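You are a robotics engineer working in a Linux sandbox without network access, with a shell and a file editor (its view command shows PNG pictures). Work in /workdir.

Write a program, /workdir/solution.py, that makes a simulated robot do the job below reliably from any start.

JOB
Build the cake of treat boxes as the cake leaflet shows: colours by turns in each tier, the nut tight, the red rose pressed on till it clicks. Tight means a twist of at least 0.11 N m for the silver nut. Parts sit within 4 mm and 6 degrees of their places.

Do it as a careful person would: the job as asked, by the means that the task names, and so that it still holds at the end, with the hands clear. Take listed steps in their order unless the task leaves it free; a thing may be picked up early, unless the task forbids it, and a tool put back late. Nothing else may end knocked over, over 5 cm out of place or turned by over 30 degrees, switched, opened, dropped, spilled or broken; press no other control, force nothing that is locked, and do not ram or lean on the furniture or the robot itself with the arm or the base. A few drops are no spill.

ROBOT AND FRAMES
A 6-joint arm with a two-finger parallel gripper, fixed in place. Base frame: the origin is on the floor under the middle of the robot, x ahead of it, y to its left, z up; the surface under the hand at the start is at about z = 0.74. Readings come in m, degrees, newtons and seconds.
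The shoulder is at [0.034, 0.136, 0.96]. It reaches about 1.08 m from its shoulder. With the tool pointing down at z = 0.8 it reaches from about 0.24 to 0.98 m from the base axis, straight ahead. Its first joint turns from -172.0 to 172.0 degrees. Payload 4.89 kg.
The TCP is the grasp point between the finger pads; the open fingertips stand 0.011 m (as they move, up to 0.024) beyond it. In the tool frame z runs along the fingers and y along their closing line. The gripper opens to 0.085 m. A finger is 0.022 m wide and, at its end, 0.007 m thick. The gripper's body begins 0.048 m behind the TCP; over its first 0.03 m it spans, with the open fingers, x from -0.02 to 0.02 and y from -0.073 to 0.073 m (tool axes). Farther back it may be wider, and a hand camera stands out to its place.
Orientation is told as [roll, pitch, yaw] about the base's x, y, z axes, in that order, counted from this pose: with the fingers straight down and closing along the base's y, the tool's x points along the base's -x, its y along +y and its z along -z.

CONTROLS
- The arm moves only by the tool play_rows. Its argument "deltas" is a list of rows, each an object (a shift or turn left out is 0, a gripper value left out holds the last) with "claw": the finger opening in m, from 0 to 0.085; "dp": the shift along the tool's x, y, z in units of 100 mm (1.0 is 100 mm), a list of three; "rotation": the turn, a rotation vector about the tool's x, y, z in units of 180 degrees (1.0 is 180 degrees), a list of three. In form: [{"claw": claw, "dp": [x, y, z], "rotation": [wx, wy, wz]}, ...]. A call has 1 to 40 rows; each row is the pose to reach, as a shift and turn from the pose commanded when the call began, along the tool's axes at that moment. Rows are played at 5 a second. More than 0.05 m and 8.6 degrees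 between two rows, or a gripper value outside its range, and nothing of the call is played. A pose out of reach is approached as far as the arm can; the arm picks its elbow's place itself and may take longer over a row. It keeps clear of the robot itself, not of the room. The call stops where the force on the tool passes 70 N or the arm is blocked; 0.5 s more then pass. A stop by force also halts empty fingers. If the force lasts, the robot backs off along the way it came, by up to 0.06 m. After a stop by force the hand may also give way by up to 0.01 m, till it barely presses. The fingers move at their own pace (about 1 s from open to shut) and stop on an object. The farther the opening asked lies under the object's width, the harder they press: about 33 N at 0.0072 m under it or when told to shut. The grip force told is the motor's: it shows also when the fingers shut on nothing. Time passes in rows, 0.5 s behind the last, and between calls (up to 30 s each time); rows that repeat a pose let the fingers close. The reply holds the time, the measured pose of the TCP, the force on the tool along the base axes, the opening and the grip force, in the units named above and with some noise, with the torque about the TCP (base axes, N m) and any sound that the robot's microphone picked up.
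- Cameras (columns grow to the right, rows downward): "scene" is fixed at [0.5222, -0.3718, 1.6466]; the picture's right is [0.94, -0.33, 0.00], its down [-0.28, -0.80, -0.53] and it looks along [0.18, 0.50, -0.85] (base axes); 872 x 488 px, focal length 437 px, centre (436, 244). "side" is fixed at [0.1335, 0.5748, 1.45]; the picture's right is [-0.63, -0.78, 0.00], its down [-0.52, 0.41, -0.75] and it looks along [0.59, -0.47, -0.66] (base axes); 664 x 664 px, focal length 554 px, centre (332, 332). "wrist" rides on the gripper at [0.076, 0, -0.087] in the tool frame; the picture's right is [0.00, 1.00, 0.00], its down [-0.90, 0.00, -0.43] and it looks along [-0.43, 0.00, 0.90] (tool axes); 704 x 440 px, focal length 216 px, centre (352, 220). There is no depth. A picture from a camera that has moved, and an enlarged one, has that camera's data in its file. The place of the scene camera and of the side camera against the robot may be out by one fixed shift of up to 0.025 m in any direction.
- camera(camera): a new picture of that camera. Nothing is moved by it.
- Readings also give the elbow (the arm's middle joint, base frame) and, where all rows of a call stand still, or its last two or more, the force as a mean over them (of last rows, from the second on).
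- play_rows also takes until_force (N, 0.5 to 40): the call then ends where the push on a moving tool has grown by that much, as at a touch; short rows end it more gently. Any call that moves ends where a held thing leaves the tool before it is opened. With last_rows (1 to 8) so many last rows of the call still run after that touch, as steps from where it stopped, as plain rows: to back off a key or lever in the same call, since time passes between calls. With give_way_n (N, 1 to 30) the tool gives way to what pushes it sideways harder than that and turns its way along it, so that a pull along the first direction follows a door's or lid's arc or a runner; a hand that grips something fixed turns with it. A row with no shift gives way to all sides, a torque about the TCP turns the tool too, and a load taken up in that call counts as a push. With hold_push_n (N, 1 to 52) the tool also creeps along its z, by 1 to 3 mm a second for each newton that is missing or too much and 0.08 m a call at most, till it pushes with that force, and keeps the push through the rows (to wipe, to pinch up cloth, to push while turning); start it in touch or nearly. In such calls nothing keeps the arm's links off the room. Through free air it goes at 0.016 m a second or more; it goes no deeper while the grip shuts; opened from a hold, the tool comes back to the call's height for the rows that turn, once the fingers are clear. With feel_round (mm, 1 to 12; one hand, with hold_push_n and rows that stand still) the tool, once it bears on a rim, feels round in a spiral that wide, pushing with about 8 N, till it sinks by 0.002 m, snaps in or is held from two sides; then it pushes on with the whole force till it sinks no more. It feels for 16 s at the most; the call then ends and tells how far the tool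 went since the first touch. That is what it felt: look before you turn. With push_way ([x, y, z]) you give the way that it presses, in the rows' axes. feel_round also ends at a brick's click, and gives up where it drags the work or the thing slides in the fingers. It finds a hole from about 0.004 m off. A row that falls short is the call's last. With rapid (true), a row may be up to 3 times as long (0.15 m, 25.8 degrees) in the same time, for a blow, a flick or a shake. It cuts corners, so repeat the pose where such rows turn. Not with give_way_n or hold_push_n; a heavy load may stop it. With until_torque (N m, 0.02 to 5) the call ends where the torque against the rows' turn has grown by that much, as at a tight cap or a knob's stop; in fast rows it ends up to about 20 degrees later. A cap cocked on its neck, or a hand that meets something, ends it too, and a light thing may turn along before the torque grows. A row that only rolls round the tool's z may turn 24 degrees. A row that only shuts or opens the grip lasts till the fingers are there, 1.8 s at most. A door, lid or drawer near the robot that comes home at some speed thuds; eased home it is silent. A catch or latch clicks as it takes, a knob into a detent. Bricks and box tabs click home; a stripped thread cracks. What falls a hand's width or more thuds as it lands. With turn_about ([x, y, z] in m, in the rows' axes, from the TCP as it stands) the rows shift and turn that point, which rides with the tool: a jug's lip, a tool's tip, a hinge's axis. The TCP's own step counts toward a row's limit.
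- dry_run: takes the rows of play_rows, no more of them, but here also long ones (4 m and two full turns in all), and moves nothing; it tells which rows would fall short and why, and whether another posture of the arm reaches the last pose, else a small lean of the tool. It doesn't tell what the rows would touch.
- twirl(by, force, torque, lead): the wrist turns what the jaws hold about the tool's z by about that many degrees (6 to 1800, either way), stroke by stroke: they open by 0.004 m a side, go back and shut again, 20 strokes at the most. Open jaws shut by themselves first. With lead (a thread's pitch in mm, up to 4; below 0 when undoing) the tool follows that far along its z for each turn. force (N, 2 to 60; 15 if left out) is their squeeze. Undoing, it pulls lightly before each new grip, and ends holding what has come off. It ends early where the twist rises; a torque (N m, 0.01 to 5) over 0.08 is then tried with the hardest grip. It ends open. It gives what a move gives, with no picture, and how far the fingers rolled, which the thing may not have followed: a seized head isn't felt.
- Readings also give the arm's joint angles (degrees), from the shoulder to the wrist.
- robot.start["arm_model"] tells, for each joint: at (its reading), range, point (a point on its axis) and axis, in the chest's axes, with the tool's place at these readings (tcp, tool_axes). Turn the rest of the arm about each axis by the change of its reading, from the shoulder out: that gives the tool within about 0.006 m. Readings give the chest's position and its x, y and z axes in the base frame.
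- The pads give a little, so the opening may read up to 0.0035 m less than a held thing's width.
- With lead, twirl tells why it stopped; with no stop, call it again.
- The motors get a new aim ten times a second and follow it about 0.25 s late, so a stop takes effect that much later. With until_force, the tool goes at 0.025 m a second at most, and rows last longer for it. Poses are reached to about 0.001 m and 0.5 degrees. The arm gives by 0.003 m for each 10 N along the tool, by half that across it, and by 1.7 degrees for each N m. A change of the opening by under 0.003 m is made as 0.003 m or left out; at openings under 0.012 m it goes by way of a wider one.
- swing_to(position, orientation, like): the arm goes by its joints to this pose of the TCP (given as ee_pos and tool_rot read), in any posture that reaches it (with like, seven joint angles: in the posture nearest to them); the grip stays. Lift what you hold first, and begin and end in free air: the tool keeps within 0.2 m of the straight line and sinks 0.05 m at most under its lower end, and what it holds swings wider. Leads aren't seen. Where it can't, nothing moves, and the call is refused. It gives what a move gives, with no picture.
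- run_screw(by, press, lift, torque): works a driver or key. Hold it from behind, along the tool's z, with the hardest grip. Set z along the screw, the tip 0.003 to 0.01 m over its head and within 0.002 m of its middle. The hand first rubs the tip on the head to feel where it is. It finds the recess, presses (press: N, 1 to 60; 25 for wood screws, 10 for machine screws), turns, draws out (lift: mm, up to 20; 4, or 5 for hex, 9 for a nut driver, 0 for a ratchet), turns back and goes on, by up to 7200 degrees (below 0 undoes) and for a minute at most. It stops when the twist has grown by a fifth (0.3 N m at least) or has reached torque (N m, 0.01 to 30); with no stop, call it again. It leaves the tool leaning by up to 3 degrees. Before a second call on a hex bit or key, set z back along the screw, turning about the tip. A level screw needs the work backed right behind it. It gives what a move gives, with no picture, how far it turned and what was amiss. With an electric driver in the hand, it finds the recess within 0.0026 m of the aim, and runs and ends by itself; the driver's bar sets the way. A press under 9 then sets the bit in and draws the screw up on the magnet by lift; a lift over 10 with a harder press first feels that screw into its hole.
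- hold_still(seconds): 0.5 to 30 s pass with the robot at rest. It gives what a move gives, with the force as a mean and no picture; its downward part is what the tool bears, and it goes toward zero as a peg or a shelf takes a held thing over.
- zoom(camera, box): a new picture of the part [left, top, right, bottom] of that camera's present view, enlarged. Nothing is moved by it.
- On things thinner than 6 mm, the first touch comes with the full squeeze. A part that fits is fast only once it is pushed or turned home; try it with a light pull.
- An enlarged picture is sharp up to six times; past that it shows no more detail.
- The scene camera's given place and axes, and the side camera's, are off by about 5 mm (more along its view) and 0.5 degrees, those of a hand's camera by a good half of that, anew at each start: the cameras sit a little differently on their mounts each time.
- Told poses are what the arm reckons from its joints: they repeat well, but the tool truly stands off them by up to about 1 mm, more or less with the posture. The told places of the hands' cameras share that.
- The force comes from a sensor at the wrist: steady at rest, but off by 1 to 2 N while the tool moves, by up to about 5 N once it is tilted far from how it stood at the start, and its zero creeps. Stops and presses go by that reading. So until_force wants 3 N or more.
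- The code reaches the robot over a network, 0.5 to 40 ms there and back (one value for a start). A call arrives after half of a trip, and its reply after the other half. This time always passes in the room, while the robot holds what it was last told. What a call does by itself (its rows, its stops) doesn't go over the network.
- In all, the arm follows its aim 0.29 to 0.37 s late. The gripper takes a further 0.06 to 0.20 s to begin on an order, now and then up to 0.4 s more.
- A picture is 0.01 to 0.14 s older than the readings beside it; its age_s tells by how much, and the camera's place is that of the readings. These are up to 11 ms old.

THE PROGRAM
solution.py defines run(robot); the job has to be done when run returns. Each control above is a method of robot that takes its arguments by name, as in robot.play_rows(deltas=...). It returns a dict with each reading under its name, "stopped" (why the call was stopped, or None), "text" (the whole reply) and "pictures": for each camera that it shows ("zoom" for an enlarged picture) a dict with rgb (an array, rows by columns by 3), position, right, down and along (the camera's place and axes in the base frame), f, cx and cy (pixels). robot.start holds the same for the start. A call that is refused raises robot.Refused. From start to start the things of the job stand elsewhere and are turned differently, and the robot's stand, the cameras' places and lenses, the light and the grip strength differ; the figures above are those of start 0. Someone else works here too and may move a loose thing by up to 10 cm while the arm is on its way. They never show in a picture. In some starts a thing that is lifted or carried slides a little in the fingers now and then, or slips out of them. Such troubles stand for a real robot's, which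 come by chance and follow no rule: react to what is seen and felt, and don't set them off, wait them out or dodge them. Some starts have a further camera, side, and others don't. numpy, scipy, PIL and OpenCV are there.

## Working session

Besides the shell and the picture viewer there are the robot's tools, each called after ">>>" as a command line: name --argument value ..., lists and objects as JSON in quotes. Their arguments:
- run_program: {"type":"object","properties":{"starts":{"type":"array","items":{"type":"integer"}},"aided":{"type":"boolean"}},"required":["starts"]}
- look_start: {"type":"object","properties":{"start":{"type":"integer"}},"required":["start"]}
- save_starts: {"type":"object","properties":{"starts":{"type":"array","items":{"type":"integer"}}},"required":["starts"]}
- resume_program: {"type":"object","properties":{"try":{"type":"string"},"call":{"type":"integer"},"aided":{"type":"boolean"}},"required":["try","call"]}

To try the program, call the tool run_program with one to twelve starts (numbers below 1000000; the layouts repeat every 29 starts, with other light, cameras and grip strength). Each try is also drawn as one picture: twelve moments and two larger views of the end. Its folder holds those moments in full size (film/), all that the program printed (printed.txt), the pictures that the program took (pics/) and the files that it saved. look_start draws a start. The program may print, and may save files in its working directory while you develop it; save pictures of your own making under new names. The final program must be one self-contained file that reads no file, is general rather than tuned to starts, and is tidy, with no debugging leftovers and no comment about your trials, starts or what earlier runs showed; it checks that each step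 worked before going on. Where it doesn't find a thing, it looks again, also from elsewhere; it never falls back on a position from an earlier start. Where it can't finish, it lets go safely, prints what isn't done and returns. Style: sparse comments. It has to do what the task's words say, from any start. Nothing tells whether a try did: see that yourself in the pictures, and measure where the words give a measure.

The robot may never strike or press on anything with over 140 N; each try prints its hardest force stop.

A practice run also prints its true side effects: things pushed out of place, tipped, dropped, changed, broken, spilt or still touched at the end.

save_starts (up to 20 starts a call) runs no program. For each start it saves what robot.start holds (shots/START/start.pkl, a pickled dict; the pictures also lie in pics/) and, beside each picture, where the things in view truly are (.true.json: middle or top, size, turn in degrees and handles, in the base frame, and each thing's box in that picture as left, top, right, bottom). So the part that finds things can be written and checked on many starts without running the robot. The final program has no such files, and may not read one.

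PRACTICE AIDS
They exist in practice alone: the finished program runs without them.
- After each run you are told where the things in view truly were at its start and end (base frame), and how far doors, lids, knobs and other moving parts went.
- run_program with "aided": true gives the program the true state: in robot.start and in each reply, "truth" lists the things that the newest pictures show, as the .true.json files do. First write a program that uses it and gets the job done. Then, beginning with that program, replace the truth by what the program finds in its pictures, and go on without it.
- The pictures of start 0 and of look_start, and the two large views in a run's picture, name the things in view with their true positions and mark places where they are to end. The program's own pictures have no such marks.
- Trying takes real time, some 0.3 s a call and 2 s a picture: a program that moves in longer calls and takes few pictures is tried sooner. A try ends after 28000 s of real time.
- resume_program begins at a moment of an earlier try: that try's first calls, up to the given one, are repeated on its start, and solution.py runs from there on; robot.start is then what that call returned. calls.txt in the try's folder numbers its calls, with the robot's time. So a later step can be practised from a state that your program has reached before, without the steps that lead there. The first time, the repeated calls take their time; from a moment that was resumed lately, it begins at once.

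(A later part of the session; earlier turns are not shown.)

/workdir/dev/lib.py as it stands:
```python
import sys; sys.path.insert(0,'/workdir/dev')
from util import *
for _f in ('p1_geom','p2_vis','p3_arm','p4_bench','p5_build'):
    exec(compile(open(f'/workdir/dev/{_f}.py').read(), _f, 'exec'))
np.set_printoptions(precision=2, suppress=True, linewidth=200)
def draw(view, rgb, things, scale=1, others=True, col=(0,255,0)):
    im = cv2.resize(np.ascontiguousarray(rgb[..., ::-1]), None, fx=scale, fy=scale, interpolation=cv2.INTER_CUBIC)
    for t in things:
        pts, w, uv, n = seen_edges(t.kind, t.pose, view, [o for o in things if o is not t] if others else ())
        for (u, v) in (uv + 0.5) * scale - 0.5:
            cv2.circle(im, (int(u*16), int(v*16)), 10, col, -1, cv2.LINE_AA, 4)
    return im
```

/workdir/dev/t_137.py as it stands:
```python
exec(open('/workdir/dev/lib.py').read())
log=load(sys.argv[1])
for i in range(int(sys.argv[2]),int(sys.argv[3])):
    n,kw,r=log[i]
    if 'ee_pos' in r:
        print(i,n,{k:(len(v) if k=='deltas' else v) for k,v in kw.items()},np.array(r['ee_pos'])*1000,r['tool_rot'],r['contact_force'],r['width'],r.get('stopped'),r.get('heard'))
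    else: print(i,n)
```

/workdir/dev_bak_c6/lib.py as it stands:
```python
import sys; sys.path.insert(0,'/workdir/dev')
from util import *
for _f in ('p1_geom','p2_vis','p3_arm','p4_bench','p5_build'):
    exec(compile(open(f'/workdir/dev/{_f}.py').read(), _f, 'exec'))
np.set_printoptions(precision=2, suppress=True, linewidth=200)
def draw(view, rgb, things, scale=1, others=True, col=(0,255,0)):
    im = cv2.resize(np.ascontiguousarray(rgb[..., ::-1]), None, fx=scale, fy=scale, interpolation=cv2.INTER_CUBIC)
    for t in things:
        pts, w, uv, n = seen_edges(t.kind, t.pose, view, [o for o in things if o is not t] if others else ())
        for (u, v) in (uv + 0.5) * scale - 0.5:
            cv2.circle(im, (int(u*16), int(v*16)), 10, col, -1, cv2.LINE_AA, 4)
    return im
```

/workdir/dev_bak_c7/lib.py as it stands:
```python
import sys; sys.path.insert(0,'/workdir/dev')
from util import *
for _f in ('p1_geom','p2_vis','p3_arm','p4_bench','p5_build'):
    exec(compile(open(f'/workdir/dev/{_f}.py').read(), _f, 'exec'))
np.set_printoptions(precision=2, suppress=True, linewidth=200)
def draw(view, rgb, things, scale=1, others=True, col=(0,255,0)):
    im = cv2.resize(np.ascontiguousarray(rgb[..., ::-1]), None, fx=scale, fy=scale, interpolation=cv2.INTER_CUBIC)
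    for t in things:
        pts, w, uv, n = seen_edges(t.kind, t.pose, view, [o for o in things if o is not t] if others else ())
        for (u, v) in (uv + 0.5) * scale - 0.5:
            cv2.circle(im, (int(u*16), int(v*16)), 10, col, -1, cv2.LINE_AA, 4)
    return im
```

```bash
cd /workdir && sed -n 1,330p dev/p5_build.py
```

```text
# ---------------------------------------------------------------- building

ROOM = 6 * MM  # between each finger and a part that it is to grip
SQUEEZE, LIGHT_SQUEEZE = 7.5 * MM, 2.5 * MM
SNUG, TIGHT = 0.08, 0.14  # N m: the nut is spun down to the first, then turned on till it bears the second
SLIDES = sorted(itertools.product((0, 6, -6, 14, -14, 24, -24), (0, 4, 8), (0, 8, -8)),  # pitch, drop in mm, spin
                key=lambda slide: np.abs(slide) @ [2, 3, 2])


def grasp(kind, turn, lean, past=0.0):
    """The tool's pose in the frame of the part that it holds."""
    height = max(kind.grip, kind.ledge + 2 * MM + 11 * MM * abs(np.sin(lean)))
    return frame(height * Z + past * np.sin(lean) * flat(turn), hand(turn, lean)) @ frame(-fingertip(kind.width) * Z)


def body_grasp(kind, turn, way):
    """The tool's pose in the frame of a box that it holds by lid and bottom, short of the flower."""
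    out = flat(turn)
    tip = max(kind.width / 2 + 3 * MM, (kind.corners @ out).max() - 20 * MM)
    axes = np.c_[np.cross(out, way * Z), way * Z, -out]
    return frame((tip + fingertip(kind.ledge)) * out + kind.ledge / 2 * Z, axes)


def by_body(G):
    return abs(G[2, 1]) > 0.7


def breadth(kind, G):
    """The width that the fingers span in this grasp."""
    return kind.ledge if by_body(G) else kind.width


def backed(T, kind, gap=0.012):
    """The pose from which the fingers go straight in to grip at T."""
    return T @ frame(-(kind.height - kind.grip + gap) * Z)


class Baker:
    def __init__(self, robot):
        self.robot, self.arm = robot, Arm(robot)
        self.bench = None
        self.held = None  # its pose is in the tool frame
        self.nudges = itertools.cycle(((0, 0), (-0.04, 0.05), (0.02, -0.05), (-0.07, -0.03)))

    # Finding things

    def find_stand(self):
        low, high = np.array([0.3, -0.5]), np.array([1.05, 0.6])
        level = self.bench.level if self.bench else MAT_HEIGHT
        for x, y in ((0.68, 0.05), (0.58, 0.05), (0.7, 0.3), (0.7, -0.2)):
            self.move(frame([x, y, 1.12], hand()), claw=0.085)
            view = self.arm.look()
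            if not self.bench:
                view.lens.mat = mat_colour(view)
            plan = Plan(view, low, high, level + RIM)
            for found in plan.propose(OUTLINE, grid(low, high, 3 * MM), [frame(level * Z)], 1):
                if found.score > 0.46:
                    return found.pose
        raise Trouble("the large plate is not to be seen")

    def view_mat(self, stand):
        views, nudge = [], next(self.nudges)
        for dx, dy in ((-0.13, 0), (-0.13, 0.26), (0.06, 0.26), (0.06, 0), (0.06, -0.26), (-0.13, -0.26)):
            point = stand[:3, 3] + [dx + nudge[0], dy + nudge[1], 0.01]
            self.move(self.arm.vantage(point, 0.36, ahead=8 * DEG), claw=0.085)
            views.append(self.arm.look(point, 0.185))
        return views

    def view_cake(self, stand):
        views = []
        for heading in (-80 * DEG, 80 * DEG):
            self.move(self.arm.vantage(stand[:3, 3] + 0.06 * Z, 0.26, heading, 15 * DEG, 15 * DEG), claw=0.085)
            views.append(self.arm.look(Thing(STAND, stand).corners, 0.015))
        return views

    def follow_cake(self):
        """Views the cake from two sides, and looks round for it if it is not where it was."""
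        bench = self.bench
        for _ in range(2):
            views = self.view_cake(bench.stand.pose)
            shift = bench.stand_shift(views)
            if shift is not None:
                bench.move_cake(shift * (norm(shift) > 0.8 * MM))
                return views
            bench.move_cake((self.find_stand() - bench.stand.pose)[:3, 3])
        raise Trouble("the large plate could not be measured")

    def touch_floor(self, stand):
        """The height of the large plate's floor, by a light touch."""
        arm = self.arm
        floor = frame(stand[:3, 3] + [-0.06, 0, FLOOR + fingertip(0.02)], hand())
        arm.go(shifted(floor, 0.15 * Z), claw=0.02)
        arm.go(shifted(floor, 0.02 * Z), shifted(floor, 5 * MM * Z))
        missed = arm.feel(shifted(floor, -6 * MM * Z), step=0.7 * MM, force=3)
        height = arm.pose[2, 3] - fingertip(arm.opening)
        arm.go(shifted(floor, 0.15 * Z))
        if missed:
            raise Trouble("the large plate is not where it was seen")
        return height

    def survey(self):
        self.arm.lens.error = np.eye(4)
        stand = self.find_stand()
        views, close = self.view_mat(stand), self.view_cake(stand)
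        self.arm.find_mount(views + close)
        stand = calibrate(stand, views + close, 5 * MM)
        if agreement(STAND, stand, close)[0] < 0.55:
            raise Trouble("the large plate could not be measured")
        note("seen", stand[:3, 3] / MM)
        stand[2, 3] = self.touch_floor(stand) - FLOOR
        stand = calibrate(stand, views + close, 0.1 * MM)
        self.bench = Bench(stand, views)
        self.bench.take_stock(views)
        note("survey", stand[:3, 3] / MM, self.bench.low, self.bench.high, np.array(agreement(STAND, stand, close)), "missing", [(k.name, self.bench.missing(k)) for k in PARTS if self.bench.missing(k)], "odd", [t for t in self.bench.loose if t.score < 0.6 or tilt(t.pose) > 0.05], "doubtful", self.bench.doubtful)

    def check(self, place, views):
        """Looks for a part in its place, and lists it as built or, if it is off, as loose."""
        bench, kind = self.bench, place.kind
        felt = bench.built.pop(place, None)
        others, found = list(bench.built.values()), []
        for rise, lean, reach, doubt in ((0.6, 0.3, 1.5, 0), (4, 8, 4, 0.2 / len(views))):
            pose = fit(kind, bench.pose(place), views, rise=rise * MM, lean=lean * DEG, reach=reach * MM, others=others)
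            found.append(Thing(kind, pose, np.prod(agreement(kind, pose, views, others)) - doubt))
        thing = max(found, key=lambda thing: thing.score)
        note("check", round(place.angle / DEG), thing, "misfit %.1f" % (bench.misfit(place, thing.pose) / MM))
        snap(views[-1], [thing] + others)
        if thing.score > 0.45 and bench.misfit(place, thing.pose) < SEATED and kind is not ROSE:
            bench.built[place] = thing
        elif felt and not kind.orbit:
            bench.built[place] = felt  # it was felt going down the rod
        else:
            bench.adopt([thing], 0.45)
        return place in bench.built

    def spot(self, thing, views, reach, tumbled=False):
        """Measures a loose part afresh, within reach of where it was; tells how well the last view bears it out."""
        bench, kind, middle = self.bench, thing.kind, thing.middle
        margin, known = reach + kind.radius + 0.03, bench.things(thing)
        plans = [Plan(view, middle[:2] - margin, middle[:2] + margin, middle[2]) for view in views[-1 - tumbled:]]
        groups = odd_rests(kind, thing.corners[:, 2].min()) if tumbled else usual_rests(kind, bench.level)
        places = grid(middle[:2] - reach, middle[:2] + reach)
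        found = search(kind, plans, places, groups, known, 1 if tumbled else 3, views, [thing.pose])
        score = min(found[0].score, np.prod(agreement(kind, found[0].pose, views[-1:], known))) if found else 0.0
        note("spot", tumbled, "%.2f" % score, found[:2])
        if score > 0.3:
            thing.pose, thing.score = collar_side(found[0].pose, views) if kind is NUT else found[0].pose, score
        return score

    def locate(self, thing, heading):
        """Looks at a loose part from near by, and around it if it has gone; gives the views that show it."""
        arm, opening = self.arm, thing.kind.width + 2 * ROOM
        for distance, reach in ((0.2, 0.03), (0.3, 0.12), (0.2, 0.03)):
            self.move(arm.vantage(thing.middle, distance, heading, ahead=8 * DEG), claw=opening)
            views = [arm.look(thing.corners, reach + 0.01)]
            score = self.spot(thing, views, reach)
            if reach > 0.1:
                continue
            if score > 0.15 and (score < 0.7 or tilt(thing.pose) > 5 * DEG):
                aside = heading - np.copysign(90 * DEG, wrap(heading - arm.bearing(arm.pose)))
                self.move(arm.vantage(thing.middle, distance, aside, 15 * DEG, 8 * DEG))
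                views.append(arm.look(thing.corners, reach + 0.01))
                score = self.spot(thing, views, 0.02, tumbled=True)
            if score > 0.5:
                return views
        return None

    def hunt(self, lost):
        """Looks from three sides for a part that has fallen out of the fingers."""
        arm, bench = self.arm, self.bench
        point, views = np.r_[lost.middle[:2], bench.level + 0.03], []
        for heading in (-90 * DEG, 90 * DEG, 0):
            self.move(arm.vantage(point, 0.32, heading, 15 * DEG, 8 * DEG), claw=0.085)
            views.append(arm.look(point, 0.14))
        for thing in bench.loose:
            if apart(thing.pose, lost.pose) < 0.11:
                self.spot(thing, views, 0.02)
        bench.take_stock(views, dropped=True, around=point[:2])
        note("hunt", bench.missing(lost.kind), bench.loose[-1:], bench.doubtful)

    # Moving about

    def move(self, goal, claw=None):
        """Goes to a pose above the loose parts, round or over the cake."""
        arm, bench = self.arm, self.bench
        if not bench:
            return arm.go(goal, claw=claw)
        points = np.vstack([hand_points(round(opening / MM)) for opening in {arm.opening, claw or arm.opening}])
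        if self.held:
            points = np.vstack([points, apply(self.held.pose, self.held.kind.surface)])

        def raised(T, height):
            return shifted(T, max(bench.level + height - apply(T, points)[:, 2].min(), 0) * Z)

        def detours(a, b):
            centre = bench.stand.pose[:3, 3] * [1, 1, 0]
            first, last = [np.arctan2(*(T[:3, 3] - centre)[1::-1]) for T in (a, b)]
            poses = arm.path([b], 0.02, a)
            short = wrap(last - first)
            for way in (short, short - np.sign(short) * 2 * np.pi):
                angles = np.linspace(first, first + way, len(poses) + 2)[1:]
                yield [frame(centre + max(0.1, apart(T, bench.stand.pose)) * flat(angle) + T[2, 3] * Z, T[:3, :3])
                       for T, angle in zip(poses, angles)][1::2]

        def clear(T, ends):
            needed = min(0.006 + 0.15 * min(apart(T, end) for end in ends), 0.012)
            return arm.reaches(T, 0.002, np.pi) and bench.clearance(apply(T, points), enough=0.013) > needed

        for height in np.arange(0.07, 0.24, 0.015):
            a, b = raised(arm.pose, height), raised(goal, height)
            for via in ([], *detours(a, b)):
                if all(clear(T, (a, b)) for T in arm.path([a, *via, b], 0.015, a)):
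                    return arm.go(a, a, *via, b, b, goal, claw=claw)
        raise Trouble("there is no clear way for the arm")

    def room_for(self, kind, pose, G, but=None):
        """The open hand's clearance in this grasp of a part at this pose, and on its ways to and from it."""
        T = pose @ G
        poses = [T, shifted(T, 0.02 * Z), backed(T, kind), shifted(backed(T, kind), 0.04 * Z)]
        if not all(self.arm.reaches(tool) for tool in poses + [shifted(T, 0.075 * Z)]):
            return -1.0
        points = hand_points(round((breadth(kind, G) + 2 * ROOM) / MM))
        return min(self.bench.clearance(apply(tool, points), but) for tool in poses)

    # Picking up

    def choose_grasp(self, thing, goal):
        """A grasp that takes the part to its goal or, failing that, to a better spot; and whether it is the first."""
        kind, thing.pose = thing.kind, self.bench.settled(thing)
        if kind.orbit:
            # The camera makes a box out best from its rounded side.
            direct = [(side + turn, 0, cost + abs(turn) / 10)
                      for side, cost in ((180, 0), (0, 16)) for turn in range(-60, 61, 20)]
        else:
            axis = thing.pose[:3, 2]
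            thing.pose = frame(thing.pose[:3, 3], rot(swing(axis)) @ rot(np.arctan2(axis[1], axis[0]) * Z))
            direct = [(a, 25 * (kind is COLUMN), 0) for a in range(0, 360, 15)]
        others = [(a, lean, abs(lean) / 5) for a in range(0, 360, 15) for lean in (0, 15, 25, 35, -25, -45, -60, -75)]
        side, ends = np.eye(4), [np.eye(4)] + [kind.over] * (kind is COLUMN)
        if kind in (NUT, ROSE) and thing.pose[2, 2] < -0.4:
            side, direct = kind.over, []
            others = [(a, lean, cost) for a in range(0, 360, 15) for lean, cost in ((-60, 0), (-45, 10))]
        direct, others = [[(cost - past / 6, side @ grasp(kind, turn * DEG, lean * DEG, past * MM))
                           for turn, lean, cost in choices for past in ((6, 3, 0) if lean else (6,))]
                          for choices in (direct, others)]
        bodily = [(0, body_grasp(kind, way * turn * DEG, side)) for turn in (60, 75, 90, 165, 180) if kind.orbit
                  for way, side in itertools.product((1, -1), repeat=2)]
        for choices in (direct, others, bodily):
            options = []
            for (cost, G), end in itertools.product(choices, ends):
                T = thing.pose @ end @ G
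                if T[2, 2] < -0.48:
                    options.append((cost + abs(wrap(heading_of(T) - self.arm.bearing(T))) + 8 * (1 + T[2, 2]), end, G))
            best, lowest = None, np.inf
            for cost, end, G in sorted(options, key=lambda option: option[0]):
                if cost >= lowest:
                    break
                room = self.room_for(kind, thing.pose @ end, G, thing)
                if choices is direct and kind.orbit and room > 0:
                    room = min(room, self.room_for(kind, goal, G, thing))
                cost += (0.012 - room) / MM
                if room > (2 if choices is direct else 0.5) * MM and cost < lowest:
                    best, lowest = (end, G), cost
            if best:
                thing.pose = thing.pose @ best[0]
                return best[1], choices is direct
        return None, False

    def pick(self, thing, goal):
        """Picks the part up; tells whether it is then held as its goal needs."""
        arm, bench, kind = self.arm, self.bench, thing.kind
        G, _ = self.choose_grasp(thing, goal)
        views = self.locate(thing, 0.0 if G is None else heading_of(thing.pose @ G))
        if not views:
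            bench.loose.remove(thing)
            return False
        G, direct = self.choose_grasp(thing, goal)
        if G is None:
            note("no grasp", thing)
            return False
        before, width = Thing(kind, thing.pose), breadth(kind, G)
        self.move(backed(thing.pose @ G, kind), claw=width + 2 * ROOM)
        views.append(arm.look(thing.corners, 0.01))
        score, axis = self.spot(thing, views, 0.004), thing.pose[:3, 2]
        if kind is COLUMN:
            axis = axis * np.sign(axis @ before.pose[:3, 2])
        if score < 0.45 or norm(thing.middle - before.middle) > 0.005 or axis @ before.pose[:3, 2] < 0.9:
            return False
        if not kind.orbit:
            tipped = rot(np.cross(before.pose[:3, 2], axis)) @ before.pose[:3, :3]
            thing.pose = frame(thing.middle, tipped) @ frame(-kind.middle)
        T = bench.settled(thing) @ G
        if not arm.feel(backed(T, kind, 4 * MM), T, T):
            raise Trouble(f"the fingers met something at the {kind.name}")
        arm.grip(width - (LIGHT_SQUEEZE if by_body(G) else SQUEEZE))
        note("gripped", direct, arm.opening, arm.force, "lean %.0f" % (np.arccos(-T[2, 2]) / DEG))
        if not self.grips(width):
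            raise Trouble(f"the {kind.name} is not between the fingers")
        bench.loose.remove(thing)
        pose = inv(arm.pose) @ thing.pose
        self.held = Thing(kind, shifted(pose, -apply(pose, G[:3, 3])[1] * Y))
        if not arm.feel(*[shifted(arm.pose, 0.02 * Z)] * 2, force=10):
            raise Trouble(f"the {kind.name} does not come along")
        self.inspect()
        return direct

    def grips(self, width):
        return -4.5 * MM < self.arm.opening - width < 3 * MM

    def held_width(self):
        return breadth(self.held.kind, inv(self.held.pose))

    def holding(self):
        return self.held and self.grips(self.held_width())

    def inspect(self):
        """Measures how the part sits in the fingers, where it may have slid."""
        arm, kind = self.arm, self.held.kind
        view = arm.look(apply(arm.pose, self.held.corners), 0.01)
        others = [thing for thing in self.bench.things() if apart(thing.pose, arm.pose) < 0.15]
        pads = (fingertip(self.held_width()) - 6 * MM) * Z
        best, highest = None, 0.0
        expected = apply(view.tool, self.held.corners)
        for pitch, drop, spin in SLIDES:
            slid = frame(pads, rot(pitch * DEG * Y)) @ frame(-pads) @ self.held.pose @ frame(R=rot(spin * DEG * Z))
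            guess = shifted(view.tool @ slid, -drop * MM * Z)
            pose = fit(kind, guess, [view], 1.5 * MM, 1 * MM, 2 * DEG, 5 * DEG, 1.5 * MM, others)
            edges, colours = agreement(kind, pose, [view], others)
            score = edges + 0.05 * np.exp(-(norm(apply(pose, kind.corners) - expected, axis=1).max() / 0.003) ** 2)
```

```bash
cd /workdir && sed -n 330,640p dev/p5_build.py; cat dev/hook.py
```

```text
            score = edges + 0.05 * np.exp(-(norm(apply(pose, kind.corners) - expected, axis=1).max() / 0.003) ** 2)
            if score > highest + 0.02 and colours > 0.4:
                best, highest = pose, score
            if highest > 0.85:
                break
        snap(view, [Thing(kind, pose if best is None else best)])
        if highest < 0.58 or not self.holding():
            raise Trouble(f"the {kind.name} is not in the fingers as it should be")
        change = inv(self.held.pose) @ inv(view.tool) @ best
        note("inspect", change[:3, 3] / MM, rotvec(change[:3, :3]) / DEG, round(highest, 2))
        self.held.pose = inv(view.tool) @ best

    def fetch(self, kind, goal):
        bench, tried = self.bench, []
        for _ in range(5):
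            loose = [thing for thing in bench.loose if thing.kind is kind]
            if not loose:
                loose = [thing for thing in bench.doubtful
                         if thing.kind is kind and not overlap(thing, bench.things())][:1]
                if not loose:
                    break
                bench.doubtful.remove(loose[0])
                bench.loose += loose
            tried.append(min(loose, key=lambda thing: apart(thing.pose, goal) + tilt(thing.pose) - 0.2 * thing.score
                             + 0.5 * tried.count(thing)))
            if self.pick(tried[-1], goal):
                return
            if self.held:
                self.set_aside()
        raise Trouble(f"no {kind.name} could be found and picked up")

    # Setting down

    def carrying(self, pose):
        """The tool's pose that brings the held part to this pose."""
        return pose @ inv(self.held.pose)

    def let_go(self):
        """Opens the fingers and draws them clear; gives the part where it was left."""
        arm, kind = self.arm, self.held.kind
        thing = Thing(kind, arm.pose @ self.held.pose)
        arm.grip(self.held_width() + 2 * ROOM)
        self.held = None
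        arm.go(backed(arm.pose, kind), step=0.015)
        return thing

    def attitude(self):
        """How the held part can be set down: upright, or as near to that as the grasp allows."""
        kind, fingers = self.held.kind, self.held.pose[2, :3]
        if by_body(inv(self.held.pose)):
            return min((rests[0][:3, :3] for rests in usual_rests(kind, 0)), key=lambda R: R[2] @ fingers)
        lean = swing(-fingers)
        # An upturned part is laid on its side first; a box held from the side is set on its edge, to tip home.
        give = 90 * DEG if norm(lean) > 90 * DEG else max(norm(lean) - 45 * DEG, 0) * bool(kind.orbit)
        return rot(-lean * give / (norm(lean) + 1e-9))

    def set_aside(self):
        """Puts the held part on a free spot of the mat, to be gripped afresh."""
        arm, bench, kind = self.arm, self.bench, self.held.kind
        G, tipped = inv(self.held.pose), self.attitude()
        fingers = apply(G, hand_points(round((self.held_width() + 2 * ROOM) / MM)))
        lift = np.clip((kind.corners @ tipped[2]).min() - (fingers @ tipped[2]).min() + 1.2 * MM, 0, 5 * MM)
        spots = [shifted(rest, [*xy, lift]) for rest in resting(kind, bench.level, tipped, 30 * DEG)
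                 for xy in grid(bench.low + 0.03, bench.high - 0.03, 0.02)]

        def cost(spot):
            T = self.carrying(spot)
            return apart(spot, arm.pose) + 0.03 * abs(wrap(heading_of(T) - arm.bearing(T)))

        def better(spot):
            following = self.choose_grasp(Thing(kind, spot), spot)[0]
            return following is not None and not by_body(following)

        spots.sort(key=cost)
        for gap, spot in itertools.product((0.03, 0.015), spots):
            body = apply(spot, kind.surface) + MM * Z
            if (bench.on_mat(body, 0.015).all() and arm.reaches(frame(spot[:3, 3] + 0.13 * Z, hand()), 0.04)
                    and bench.clearance(body, enough=gap) >= gap
                    and self.room_for(kind, spot, G) > 0.2 * gap and (not by_body(G) or better(spot))):
                break
        else:
            raise Trouble(f"there is no room to put the {kind.name} down")
        note("set aside", Thing(kind, spot))
        self.move(self.carrying(shifted(spot, 0.02 * Z)))
        self.inspect()
        arm.feel(self.carrying(shifted(spot, 4 * MM * Z)))
        arm.feel(self.carrying(shifted(spot, -1 * MM * Z)), step=1 * MM)
        bench.loose.append(self.let_go())

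    def aim(self):
        """Measures the held part and the cake; gives the shift at which the cake is seen from here."""
        bench = self.bench
        self.inspect()
        view = self.arm.look(bench.stand.corners)
        shift = bench.stand_shift([view], [Thing(self.held.kind, view.tool @ self.held.pose)])
        if shift is None or norm(shift) > 2 * MM:
            raise Trouble("the cake is not where it was")
        return shift

    def set_box(self, place):
        arm, bench, kind = self.arm, self.bench, place.kind

        def at(rise, out=0.0):
            return self.carrying(bench.pose(place, rise, out))

        self.fetch(kind, bench.pose(place, out=4 * MM))
        for _ in range(3):
            self.move(at(kind.height + 0.012, 4 * MM))
            self.inspect()
            arm.go(at(kind.ledge + 4 * MM, 4 * MM), step=0.015)
            if arm.feel(at(9 * MM, 4 * MM), at(9 * MM), at(9 * MM)):
                arm.feel(at(-0.3 * MM), step=1.5 * MM)
            self.inspect()
            note("down %.1f" % (bench.misfit(place, arm.pose @ self.held.pose) / MM), arm.force)
            if bench.misfit(place, arm.pose @ self.held.pose) < 0.65 * SEATED:
                thing = self.let_go()
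                if self.check(place, [arm.look(thing.corners, 0.01)]):
                    return
                break
        raise Trouble(f"the {kind.name} does not sit in its place")

    def thread(self, place):
        """Brings a part down over the rod till it rests."""
        arm, bench, kind = self.arm, self.bench, place.kind
        self.fetch(kind, bench.pose(place))
        heading, shift = arm.bearing(bench.stand.pose @ frame(R=DOWN)), np.zeros(3)

        def at(height):
            pose = shifted(bench.pose(place, height - place.height), shift)
            return self.carrying(pose @ frame(R=rot((heading - heading_of(self.carrying(pose))) * Z)))

        def height():
            return (arm.pose @ self.held.pose)[2, 3] - bench.level

        for _ in range(3):
            self.move(at(ROD_TOP + 0.012))
            shift = 0.5 * self.aim()
            arm.go(at(ROD_TOP + 3 * MM), step=0.01)
            if not arm.feel(at(ROD_TOP - 4 * MM), step=1 * MM, force=8):
                note("blocked", height() / MM, arm.force)
                shift = self.feel_for_rod(at(ROD_TOP + 1 * MM))
            if shift is None:
                shift = np.zeros(3)
                continue
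            arm.feel(at(place.height + 3 * MM), step=(3 if kind in (COLUMN, PLATE) else 1) * MM, force=10)
            arm.feel(at(place.height - 4 * MM), step=0.8 * MM, force=6)
            note("rests at", height() / MM, arm.force)
            if height() < place.height + 3 * MM:
                return
        raise Trouble(f"the {kind.name} does not go down the rod")

    def feel_for_rod(self, above):
        """Tries spots round the aim till the held part slips over the rod; gives its offset there."""
        arm = self.arm
        for radius, count in ((0.9 * MM, 6), (1.8 * MM, 12)):
            for angle in np.arange(count) * 2 * np.pi / count:
                T = shifted(above, radius * flat(angle))
                arm.go(shifted(arm.pose, (above - arm.pose)[2, 3] * Z), T)
                if arm.feel(shifted(T, -5 * MM * Z), step=1 * MM, force=6):
                    note("found rod", radius, angle / DEG)
                    return (arm.pose @ self.held.pose - self.bench.stand.pose)[:3, 3] * [1, 1, 0]
        return None

    def set_on_rod(self, place):
        self.thread(place)
        self.bench.built[place] = self.let_go()

    # The steps of the leaflet

    def fill(self, places):
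        for thing in self.bench.strays():
            self.pick(thing, thing.pose)
            if self.held:
                self.set_aside()
        for place in places:
            if place not in self.bench.built:
                (self.set_box if place.kind.orbit else self.set_on_rod)(place)
        views = self.follow_cake()
        if not all([self.check(place, views) for place in places]):
            raise Trouble("a part is not in its place")

    def wring(self):
        """Turns the nut on in short steps, reading the twist after each; gives the twist if it is then tight."""
        arm, start, idle, borne = self.arm, self.arm.pose, self.arm.twist, []
        arm.grip(0)
        arm.play([arm.pose @ frame(2 * MM * Z)])  # a light push keeps the cake from turning along
        for _ in range(20):
            if len(borne) == 3 or not self.grips(NUT.width) or arm.play([arm.pose @ frame(R=rot(4 * DEG * Z))]):
                break
            if arm.twist - idle > TIGHT:
                borne.append(arm.twist - idle)
            note("twist %.2f idle %.2f" % (arm.twist - idle, idle))
        arm.grip(NUT.width + 2 * ROOM)
        arm.go(start)
        return np.mean(borne) if len(borne) == 3 else None

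    def tighten(self):
        arm, bench = self.arm, self.bench
        nut = bench.built[NUT_PLACE]
        G = grasp(NUT, arm.bearing(bench.stand.pose @ frame(R=DOWN)), 0)
        T = bench.pose(Place(NUT, NUT_SEAT), 1.5 * MM) @ G
        self.move(backed(T, NUT, 0.025), claw=NUT.width + 2 * ROOM)
        if not arm.feel(backed(T, NUT, 4 * MM), T, T):
            raise Trouble("the fingers met something at the nut")
        for _ in range(10):
            snug = arm.read(self.robot.twirl(by=900, force=15, lead=1.0, torque=SNUG))
            note("twirl", snug, arm.pose[:3, 3] / MM)
            arm.go(T)
            twist = snug and self.wring()
            if twist:
                break
        else:
            raise Trouble("the nut does not get tight")
        arm.go(backed(T, NUT, 0.025), step=0.015)
        views = self.follow_cake()
        others = bench.things(nut)
        nut.pose = fit(NUT, bench.pose(Place(NUT, NUT_SEAT)), views, shift=1 * MM, lean=1 * DEG, others=others)
        note("nut", nut, np.array(agreement(NUT, nut.pose, views, others)))
        if nut.pose[2, 3] > bench.level + NUT_SEAT + 3 * MM:
            raise Trouble("the nut is not down on the small plate")
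        print(f"The nut is tight at {twist:.2f} N m.")

    def press_rose(self):
        arm = self.arm
        self.thread(ROSE_PLACE)
        rest = arm.pose
        for force in (20, 28, 36):
            arm.feel(shifted(rest, -force * 0.6 * MM * Z), step=0.8 * MM, force=force)
            note("pressed", force, arm.heard, (arm.pose - rest)[:3, 3] / MM, arm.force)
            if "snap" in arm.heard or "click" in arm.heard:
                self.bench.built[ROSE_PLACE] = self.let_go()
                return
        raise Trouble("the rose does not click")

    def recover(self, places):
        """Gets the hand free and takes stock anew."""
        arm, bench = self.arm, self.bench
        arm.read(self.robot.hold_still(seconds=1.0))
        if self.holding():
            try:
                self.set_aside()
            except Trouble:
                if self.holding():
                    raise
        lost, self.held = self.held and Thing(self.held.kind, arm.pose @ self.held.pose), None
        arm.grip(min(arm.opening + 0.015, 0.085))
        arm.go(arm.pose @ frame(-0.03 * Z), step=0.015)
        if not bench:
            return
        if not lost:
            bench.loose = []
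        views = self.follow_cake()
        for place in places:
            self.check(place, views)
        if lost and bench.missing(lost.kind) > 0:
            self.hunt(lost)
        if any(bench.missing(kind) > 0 for kind in PARTS):
            bench.take_stock(self.view_mat(bench.stand.pose), dropped=True)
            note("stock", "missing", [(k.name, self.bench.missing(k)) for k in PARTS if self.bench.missing(k)], "odd", [t for t in self.bench.loose if t.score < 0.6 or tilt(t.pose) > 0.05], "doubtful", self.bench.doubtful)

    def insist(self, step, places=()):
        for attempt in range(4 + len(places) // 2):
            try:
                if attempt:
                    self.recover(places)
                step()
                return True
            except (Trouble, self.robot.Refused) as trouble:
                print(f"Trying again: {trouble}.")
        return False

    def withdraw(self):
        """Puts down what is held, on whatever is below if need be, and takes the hand away."""
        arm = self.arm
        if self.holding():
            with contextlib.suppress(Trouble):
                self.set_aside()
        if self.holding():
            arm.feel(shifted(arm.pose, (self.bench.level - arm.pose[2, 3]) * Z))
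            self.let_go()
        self.held = None
        if self.bench:
            self.move(frame(self.bench.stand.pose[:3, 3] + [-0.2, 0, 0.3], hand()), claw=0.085)

    def build(self):
        steps = [("finding the parts", self.survey, [])]
        for name, places in (("the column", [COLUMN_PLACE]), ("the large boxes", LOWER_TIER),
                             ("the small plate", [PLATE_PLACE]), ("the small boxes", UPPER_TIER),
                             ("the nut", [NUT_PLACE])):
            steps.append((name, functools.partial(self.fill, places), places))
        steps += [("tightening the nut", self.tighten, []), ("the rose", self.press_rose, [ROSE_PLACE])]
        while steps and self.insist(*steps[0][1:]):
            steps.pop(0)
        try:
            self.withdraw()
        except (Trouble, self.robot.Refused) as trouble:
            print(f"The hand could not be withdrawn: {trouble}.")
        print("Not done: " + ", ".join(step[0] for step in steps) + "." if steps else "The cake is built.")


def run(robot):
    Baker(robot).build()


import pickle as _pickle, time as _time, traceback as _tb
np.set_printoptions(precision=2, suppress=True, linewidth=200)
Thing.__repr__ = lambda t: "<%s %s yaw %.0f tilt %.0f s %.2f>" % (t.kind.name, (t.pose[:3, 3] / MM).round(1), yaw(t.pose) / DEG, tilt(t.pose) / DEG, t.score)
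_snaps = []
_spy = None
def note(*a):
    print("[%d %.0fs]" % (len(_spy._log) - 1, _spy._clock), *a)
def snap(view, things):
    _snaps.append((_spy._last_pic, view.lens.error.copy(), [(t.kind.name, t.pose.copy()) for t in things]))
Arm.force = property(lambda s: np.array([r for n, k, r in _spy._log if "contact_force" in r][-1]["contact_force"]))
class _Spy:
    def __init__(s, robot):
        s._r = robot; s.start = robot.start; s.Refused = robot.Refused; s._log = [("start", {}, s._pack(robot.start))]; s._clock = 0; s._last_pic = 0
    def _pack(s, r):
        r = dict(r)
        if "pictures" in r:
            r["pictures"] = {k: {a: (cv2.imencode(".png", b)[1] if a == "rgb" else b) for a, b in v.items()} for k, v in r["pictures"].items() if k in ("wrist", "zoom")}
        return r
    def __getattr__(s, name):
        fn = getattr(s._r, name)
        def call(**kw):
            r = fn(**kw); s._log.append((name, kw, s._pack(r))); s._clock = r.get("clock", s._clock)
            if r.get("pictures"): s._last_pic = len(s._log) - 1
            if r.get("stopped") and "as much as was asked" not in r["stopped"]: note("STOPPED", name, r["stopped"], r.get("ee_pos"), r.get("width"))
            if r.get("heard"): note("SOUND", r["heard"])
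            return r
        return call
_run = run
def run(robot):
    global _spy
    import sys; sys.stdout = open("out.txt", "w", buffering=1)
    _spy = _Spy(robot); t = _time.process_time()
    try:
        _run(_spy)
    except BaseException:
        print(_tb.format_exc())
    finally:
        note("end, cpu %.0f" % (_time.process_time() - t))
        _pickle.dump(_spy._log, open("log.pkl", "wb")); _pickle.dump(_snaps, open("snaps.pkl", "wb"))
```

```bash
cd /workdir && cat runs/044_start144/printed.txt | head -40; cat dev/t_mk144.py; python3 -c "
from PIL import Image
ims=[Image.open(f'runs/044_start144/w{i}.png') for i in range(8)]
print(ims[0].size)
W,H=ims[0].size
m=Image.new('RGB',(W*3,H*3))
for i,im in enumerate(ims): m.paste(im,((i%3)*W,(i//3)*H))
m.save('pics/m.png')
ims=[Image.open(f'runs/044_start144/s{i}.png') for i in range(8)]
W,H=ims[0].size
print(W,H)
m=Image.new('RGB',(W*3,H*3))
for i,im in enumerate(ims): m.paste(im,((i%3)*W,(i//3)*H))
m.save('pics/m2.png')
"
```

```text
[0.6326, 0.144, 0.887] [0.1, 0.1, -0.1] None
[0.7377, 0.1493, 0.8903] [-0.4, 0.3, -0.4] None
[0.8077, 0.1526, 0.8925] [-0.4, 0.3, 0.1] None
[0.8579, 0.0617, 0.8954] [-0.3, 0.9, -0.2] None
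[0.8907, 0.0013, 0.8967] [-0.1, 0.3, -0.9] None
[0.8516, -0.054, 0.8998] [-0.3, -0.2, -0.3] None
[0.7748, -0.1086, 0.9038] [0.2, 0.3, -0.6] None
[0.7007, -0.1073, 0.9069] [-0.1, 0.3, 0.1] None
exec(open('/workdir/dev/lib.py').read())
log=load('042_start144'); rows=log[104][1]['deltas']; box=log[105][1]['box']
Ts=[frame(np.array(d['dp'])/10,rot(np.array(d['rotation'])*np.pi)) for d in rows]
calls=[]; prev=np.eye(4); k0=0
for k in (4,7,9,12,14,16,19,21):
    calls.append([{'dp':(r[:3,3]*10).tolist(),'rotation':(rotvec(r[:3,:3])/np.pi).tolist()} for r in inv(prev)@np.array(Ts[k0:k])])
    prev=Ts[k-1]; k0=k
open('/workdir/solution.py','w').write(f'''import cv2
def run(robot):
    for k,rows in enumerate({calls!r}):
        r=robot.play_rows(deltas=rows)
        print(r["ee_pos"],r["contact_force"],r.get("heard"))
        p=robot.camera(camera="wrist")["pictures"]["wrist"]
        cv2.imwrite("w%d.png"%k,p["rgb"][...,::-1])
        p=robot.camera(camera="scene")["pictures"]["scene"]
        cv2.imwrite("s%d.png"%k,p["rgb"][...,::-1])
''')
(704, 440)
872 488
```

View /workdir/pics/m.png

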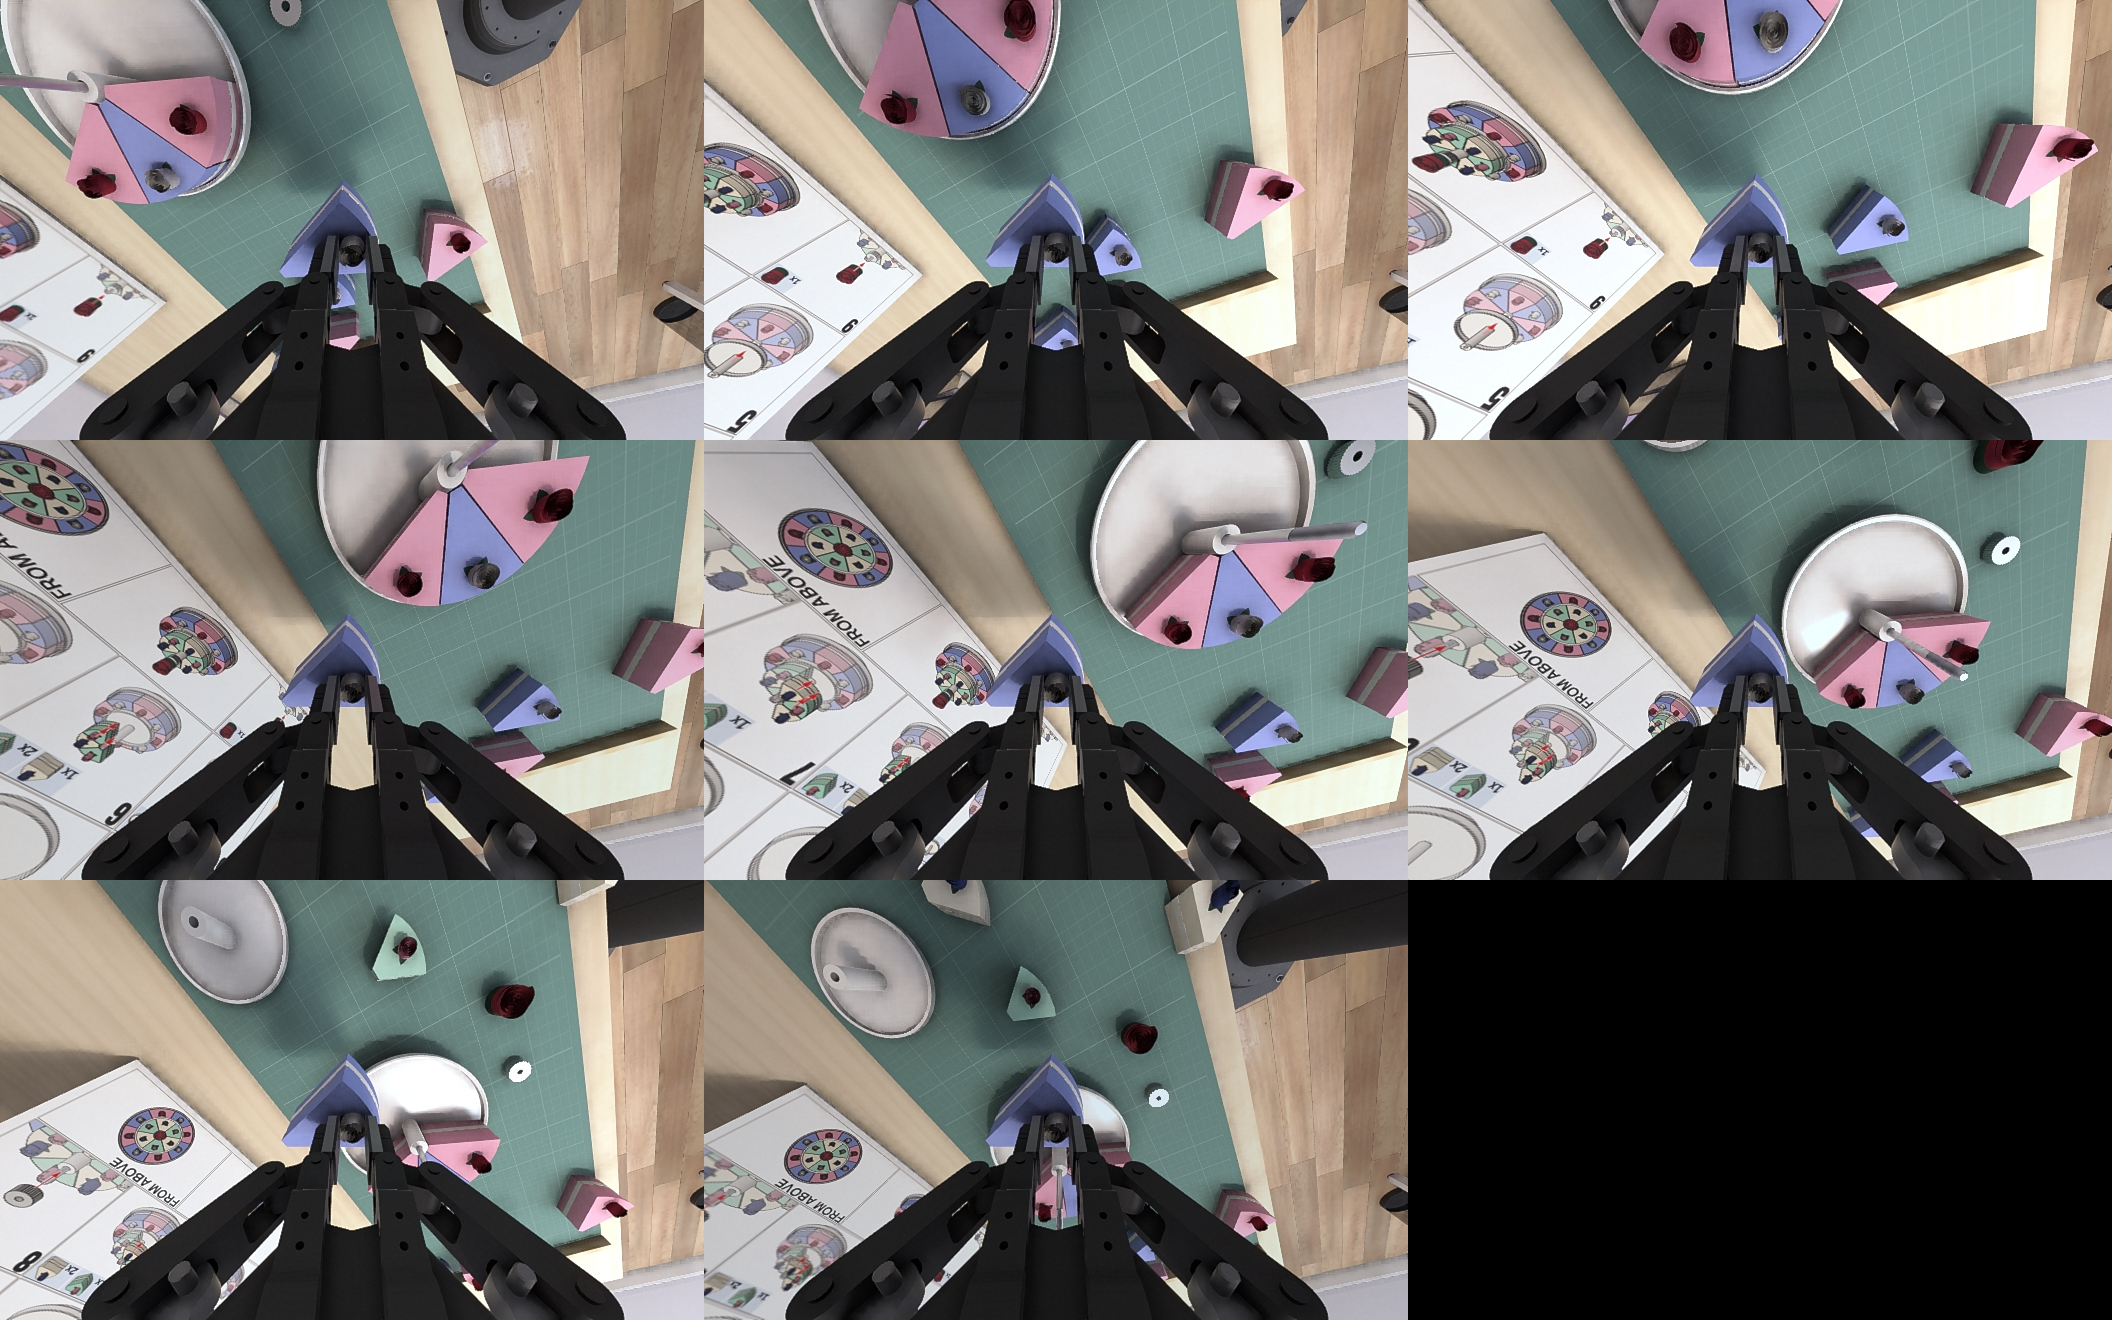

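```bash
cd /workdir && python3 -c "
from PIL import Image
ims=[Image.open(f'runs/044_start144/s{i}.png').crop((380,40,800,340)).resize((630,450)) for i in range(6)]
W,H=ims[0].size
m=Image.new('RGB',(W*3,H*2))
for i,im in enumerate(ims): m.paste(im,((i%3)*W,(i//3)*H))
m.save('pics/m2.png')
ims=[Image.open(f'runs/044_start144/w{i}.png').crop((260,160,440,300)).resize((540,420),Image.BICUBIC) for i in range(8)]
W,H=ims[0].size
m=Image.new('RGB',(W*4,H*2))
for i,im in enumerate(ims): m.paste(im,((i%4)*W,(i//4)*H))
m.save('pics/m.png')
"; python3 dev/t_137.py 042_start144 98 108 | cut -c1-260
```

```text
98 play_rows {'deltas': 7} [598.  141.7 841. ] [0.0, 0.1, 63.1] [-0.1, 0.4, -0.1] 0.0299 None None
99 zoom
100 play_rows {'deltas': 9, 'until_force': 4} [597.9 141.7 816.4] [-0.4, -0.1, 63.1] [0.1, 0.1, 0.1] 0.0299 None None
101 play_rows {'deltas': 1} [597.9 141.7 816.5] [-0.4, -0.1, 63.1] [-0.1, 0.4, 0.2] 0.0173 None None
102 play_rows {'deltas': 7, 'until_force': 10} [597.7 141.6 836.5] [-0.4, -0.1, 63.1] [0.0, 0.3, -0.3] 0.0173 None None
103 zoom
104 play_rows {'deltas': 27} [675.7 -18.5 909.9] [-0.2, 0.1, 60.2] [0.3, -0.1, -0.4] 0.0177 None None
105 zoom
106 play_rows {'deltas': 3} [671.9 -21.7 890.3] [-2.4, -8.9, 63.7] [-0.2, 0.5, 0.1] 0.0177 None None
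107 play_rows {'deltas': 12, 'until_force': 4} [676.3 -21.3 853.7] [-2.4, -8.9, 63.7] [-0.6, 0.4, 0.0] 0.0177 None None
```

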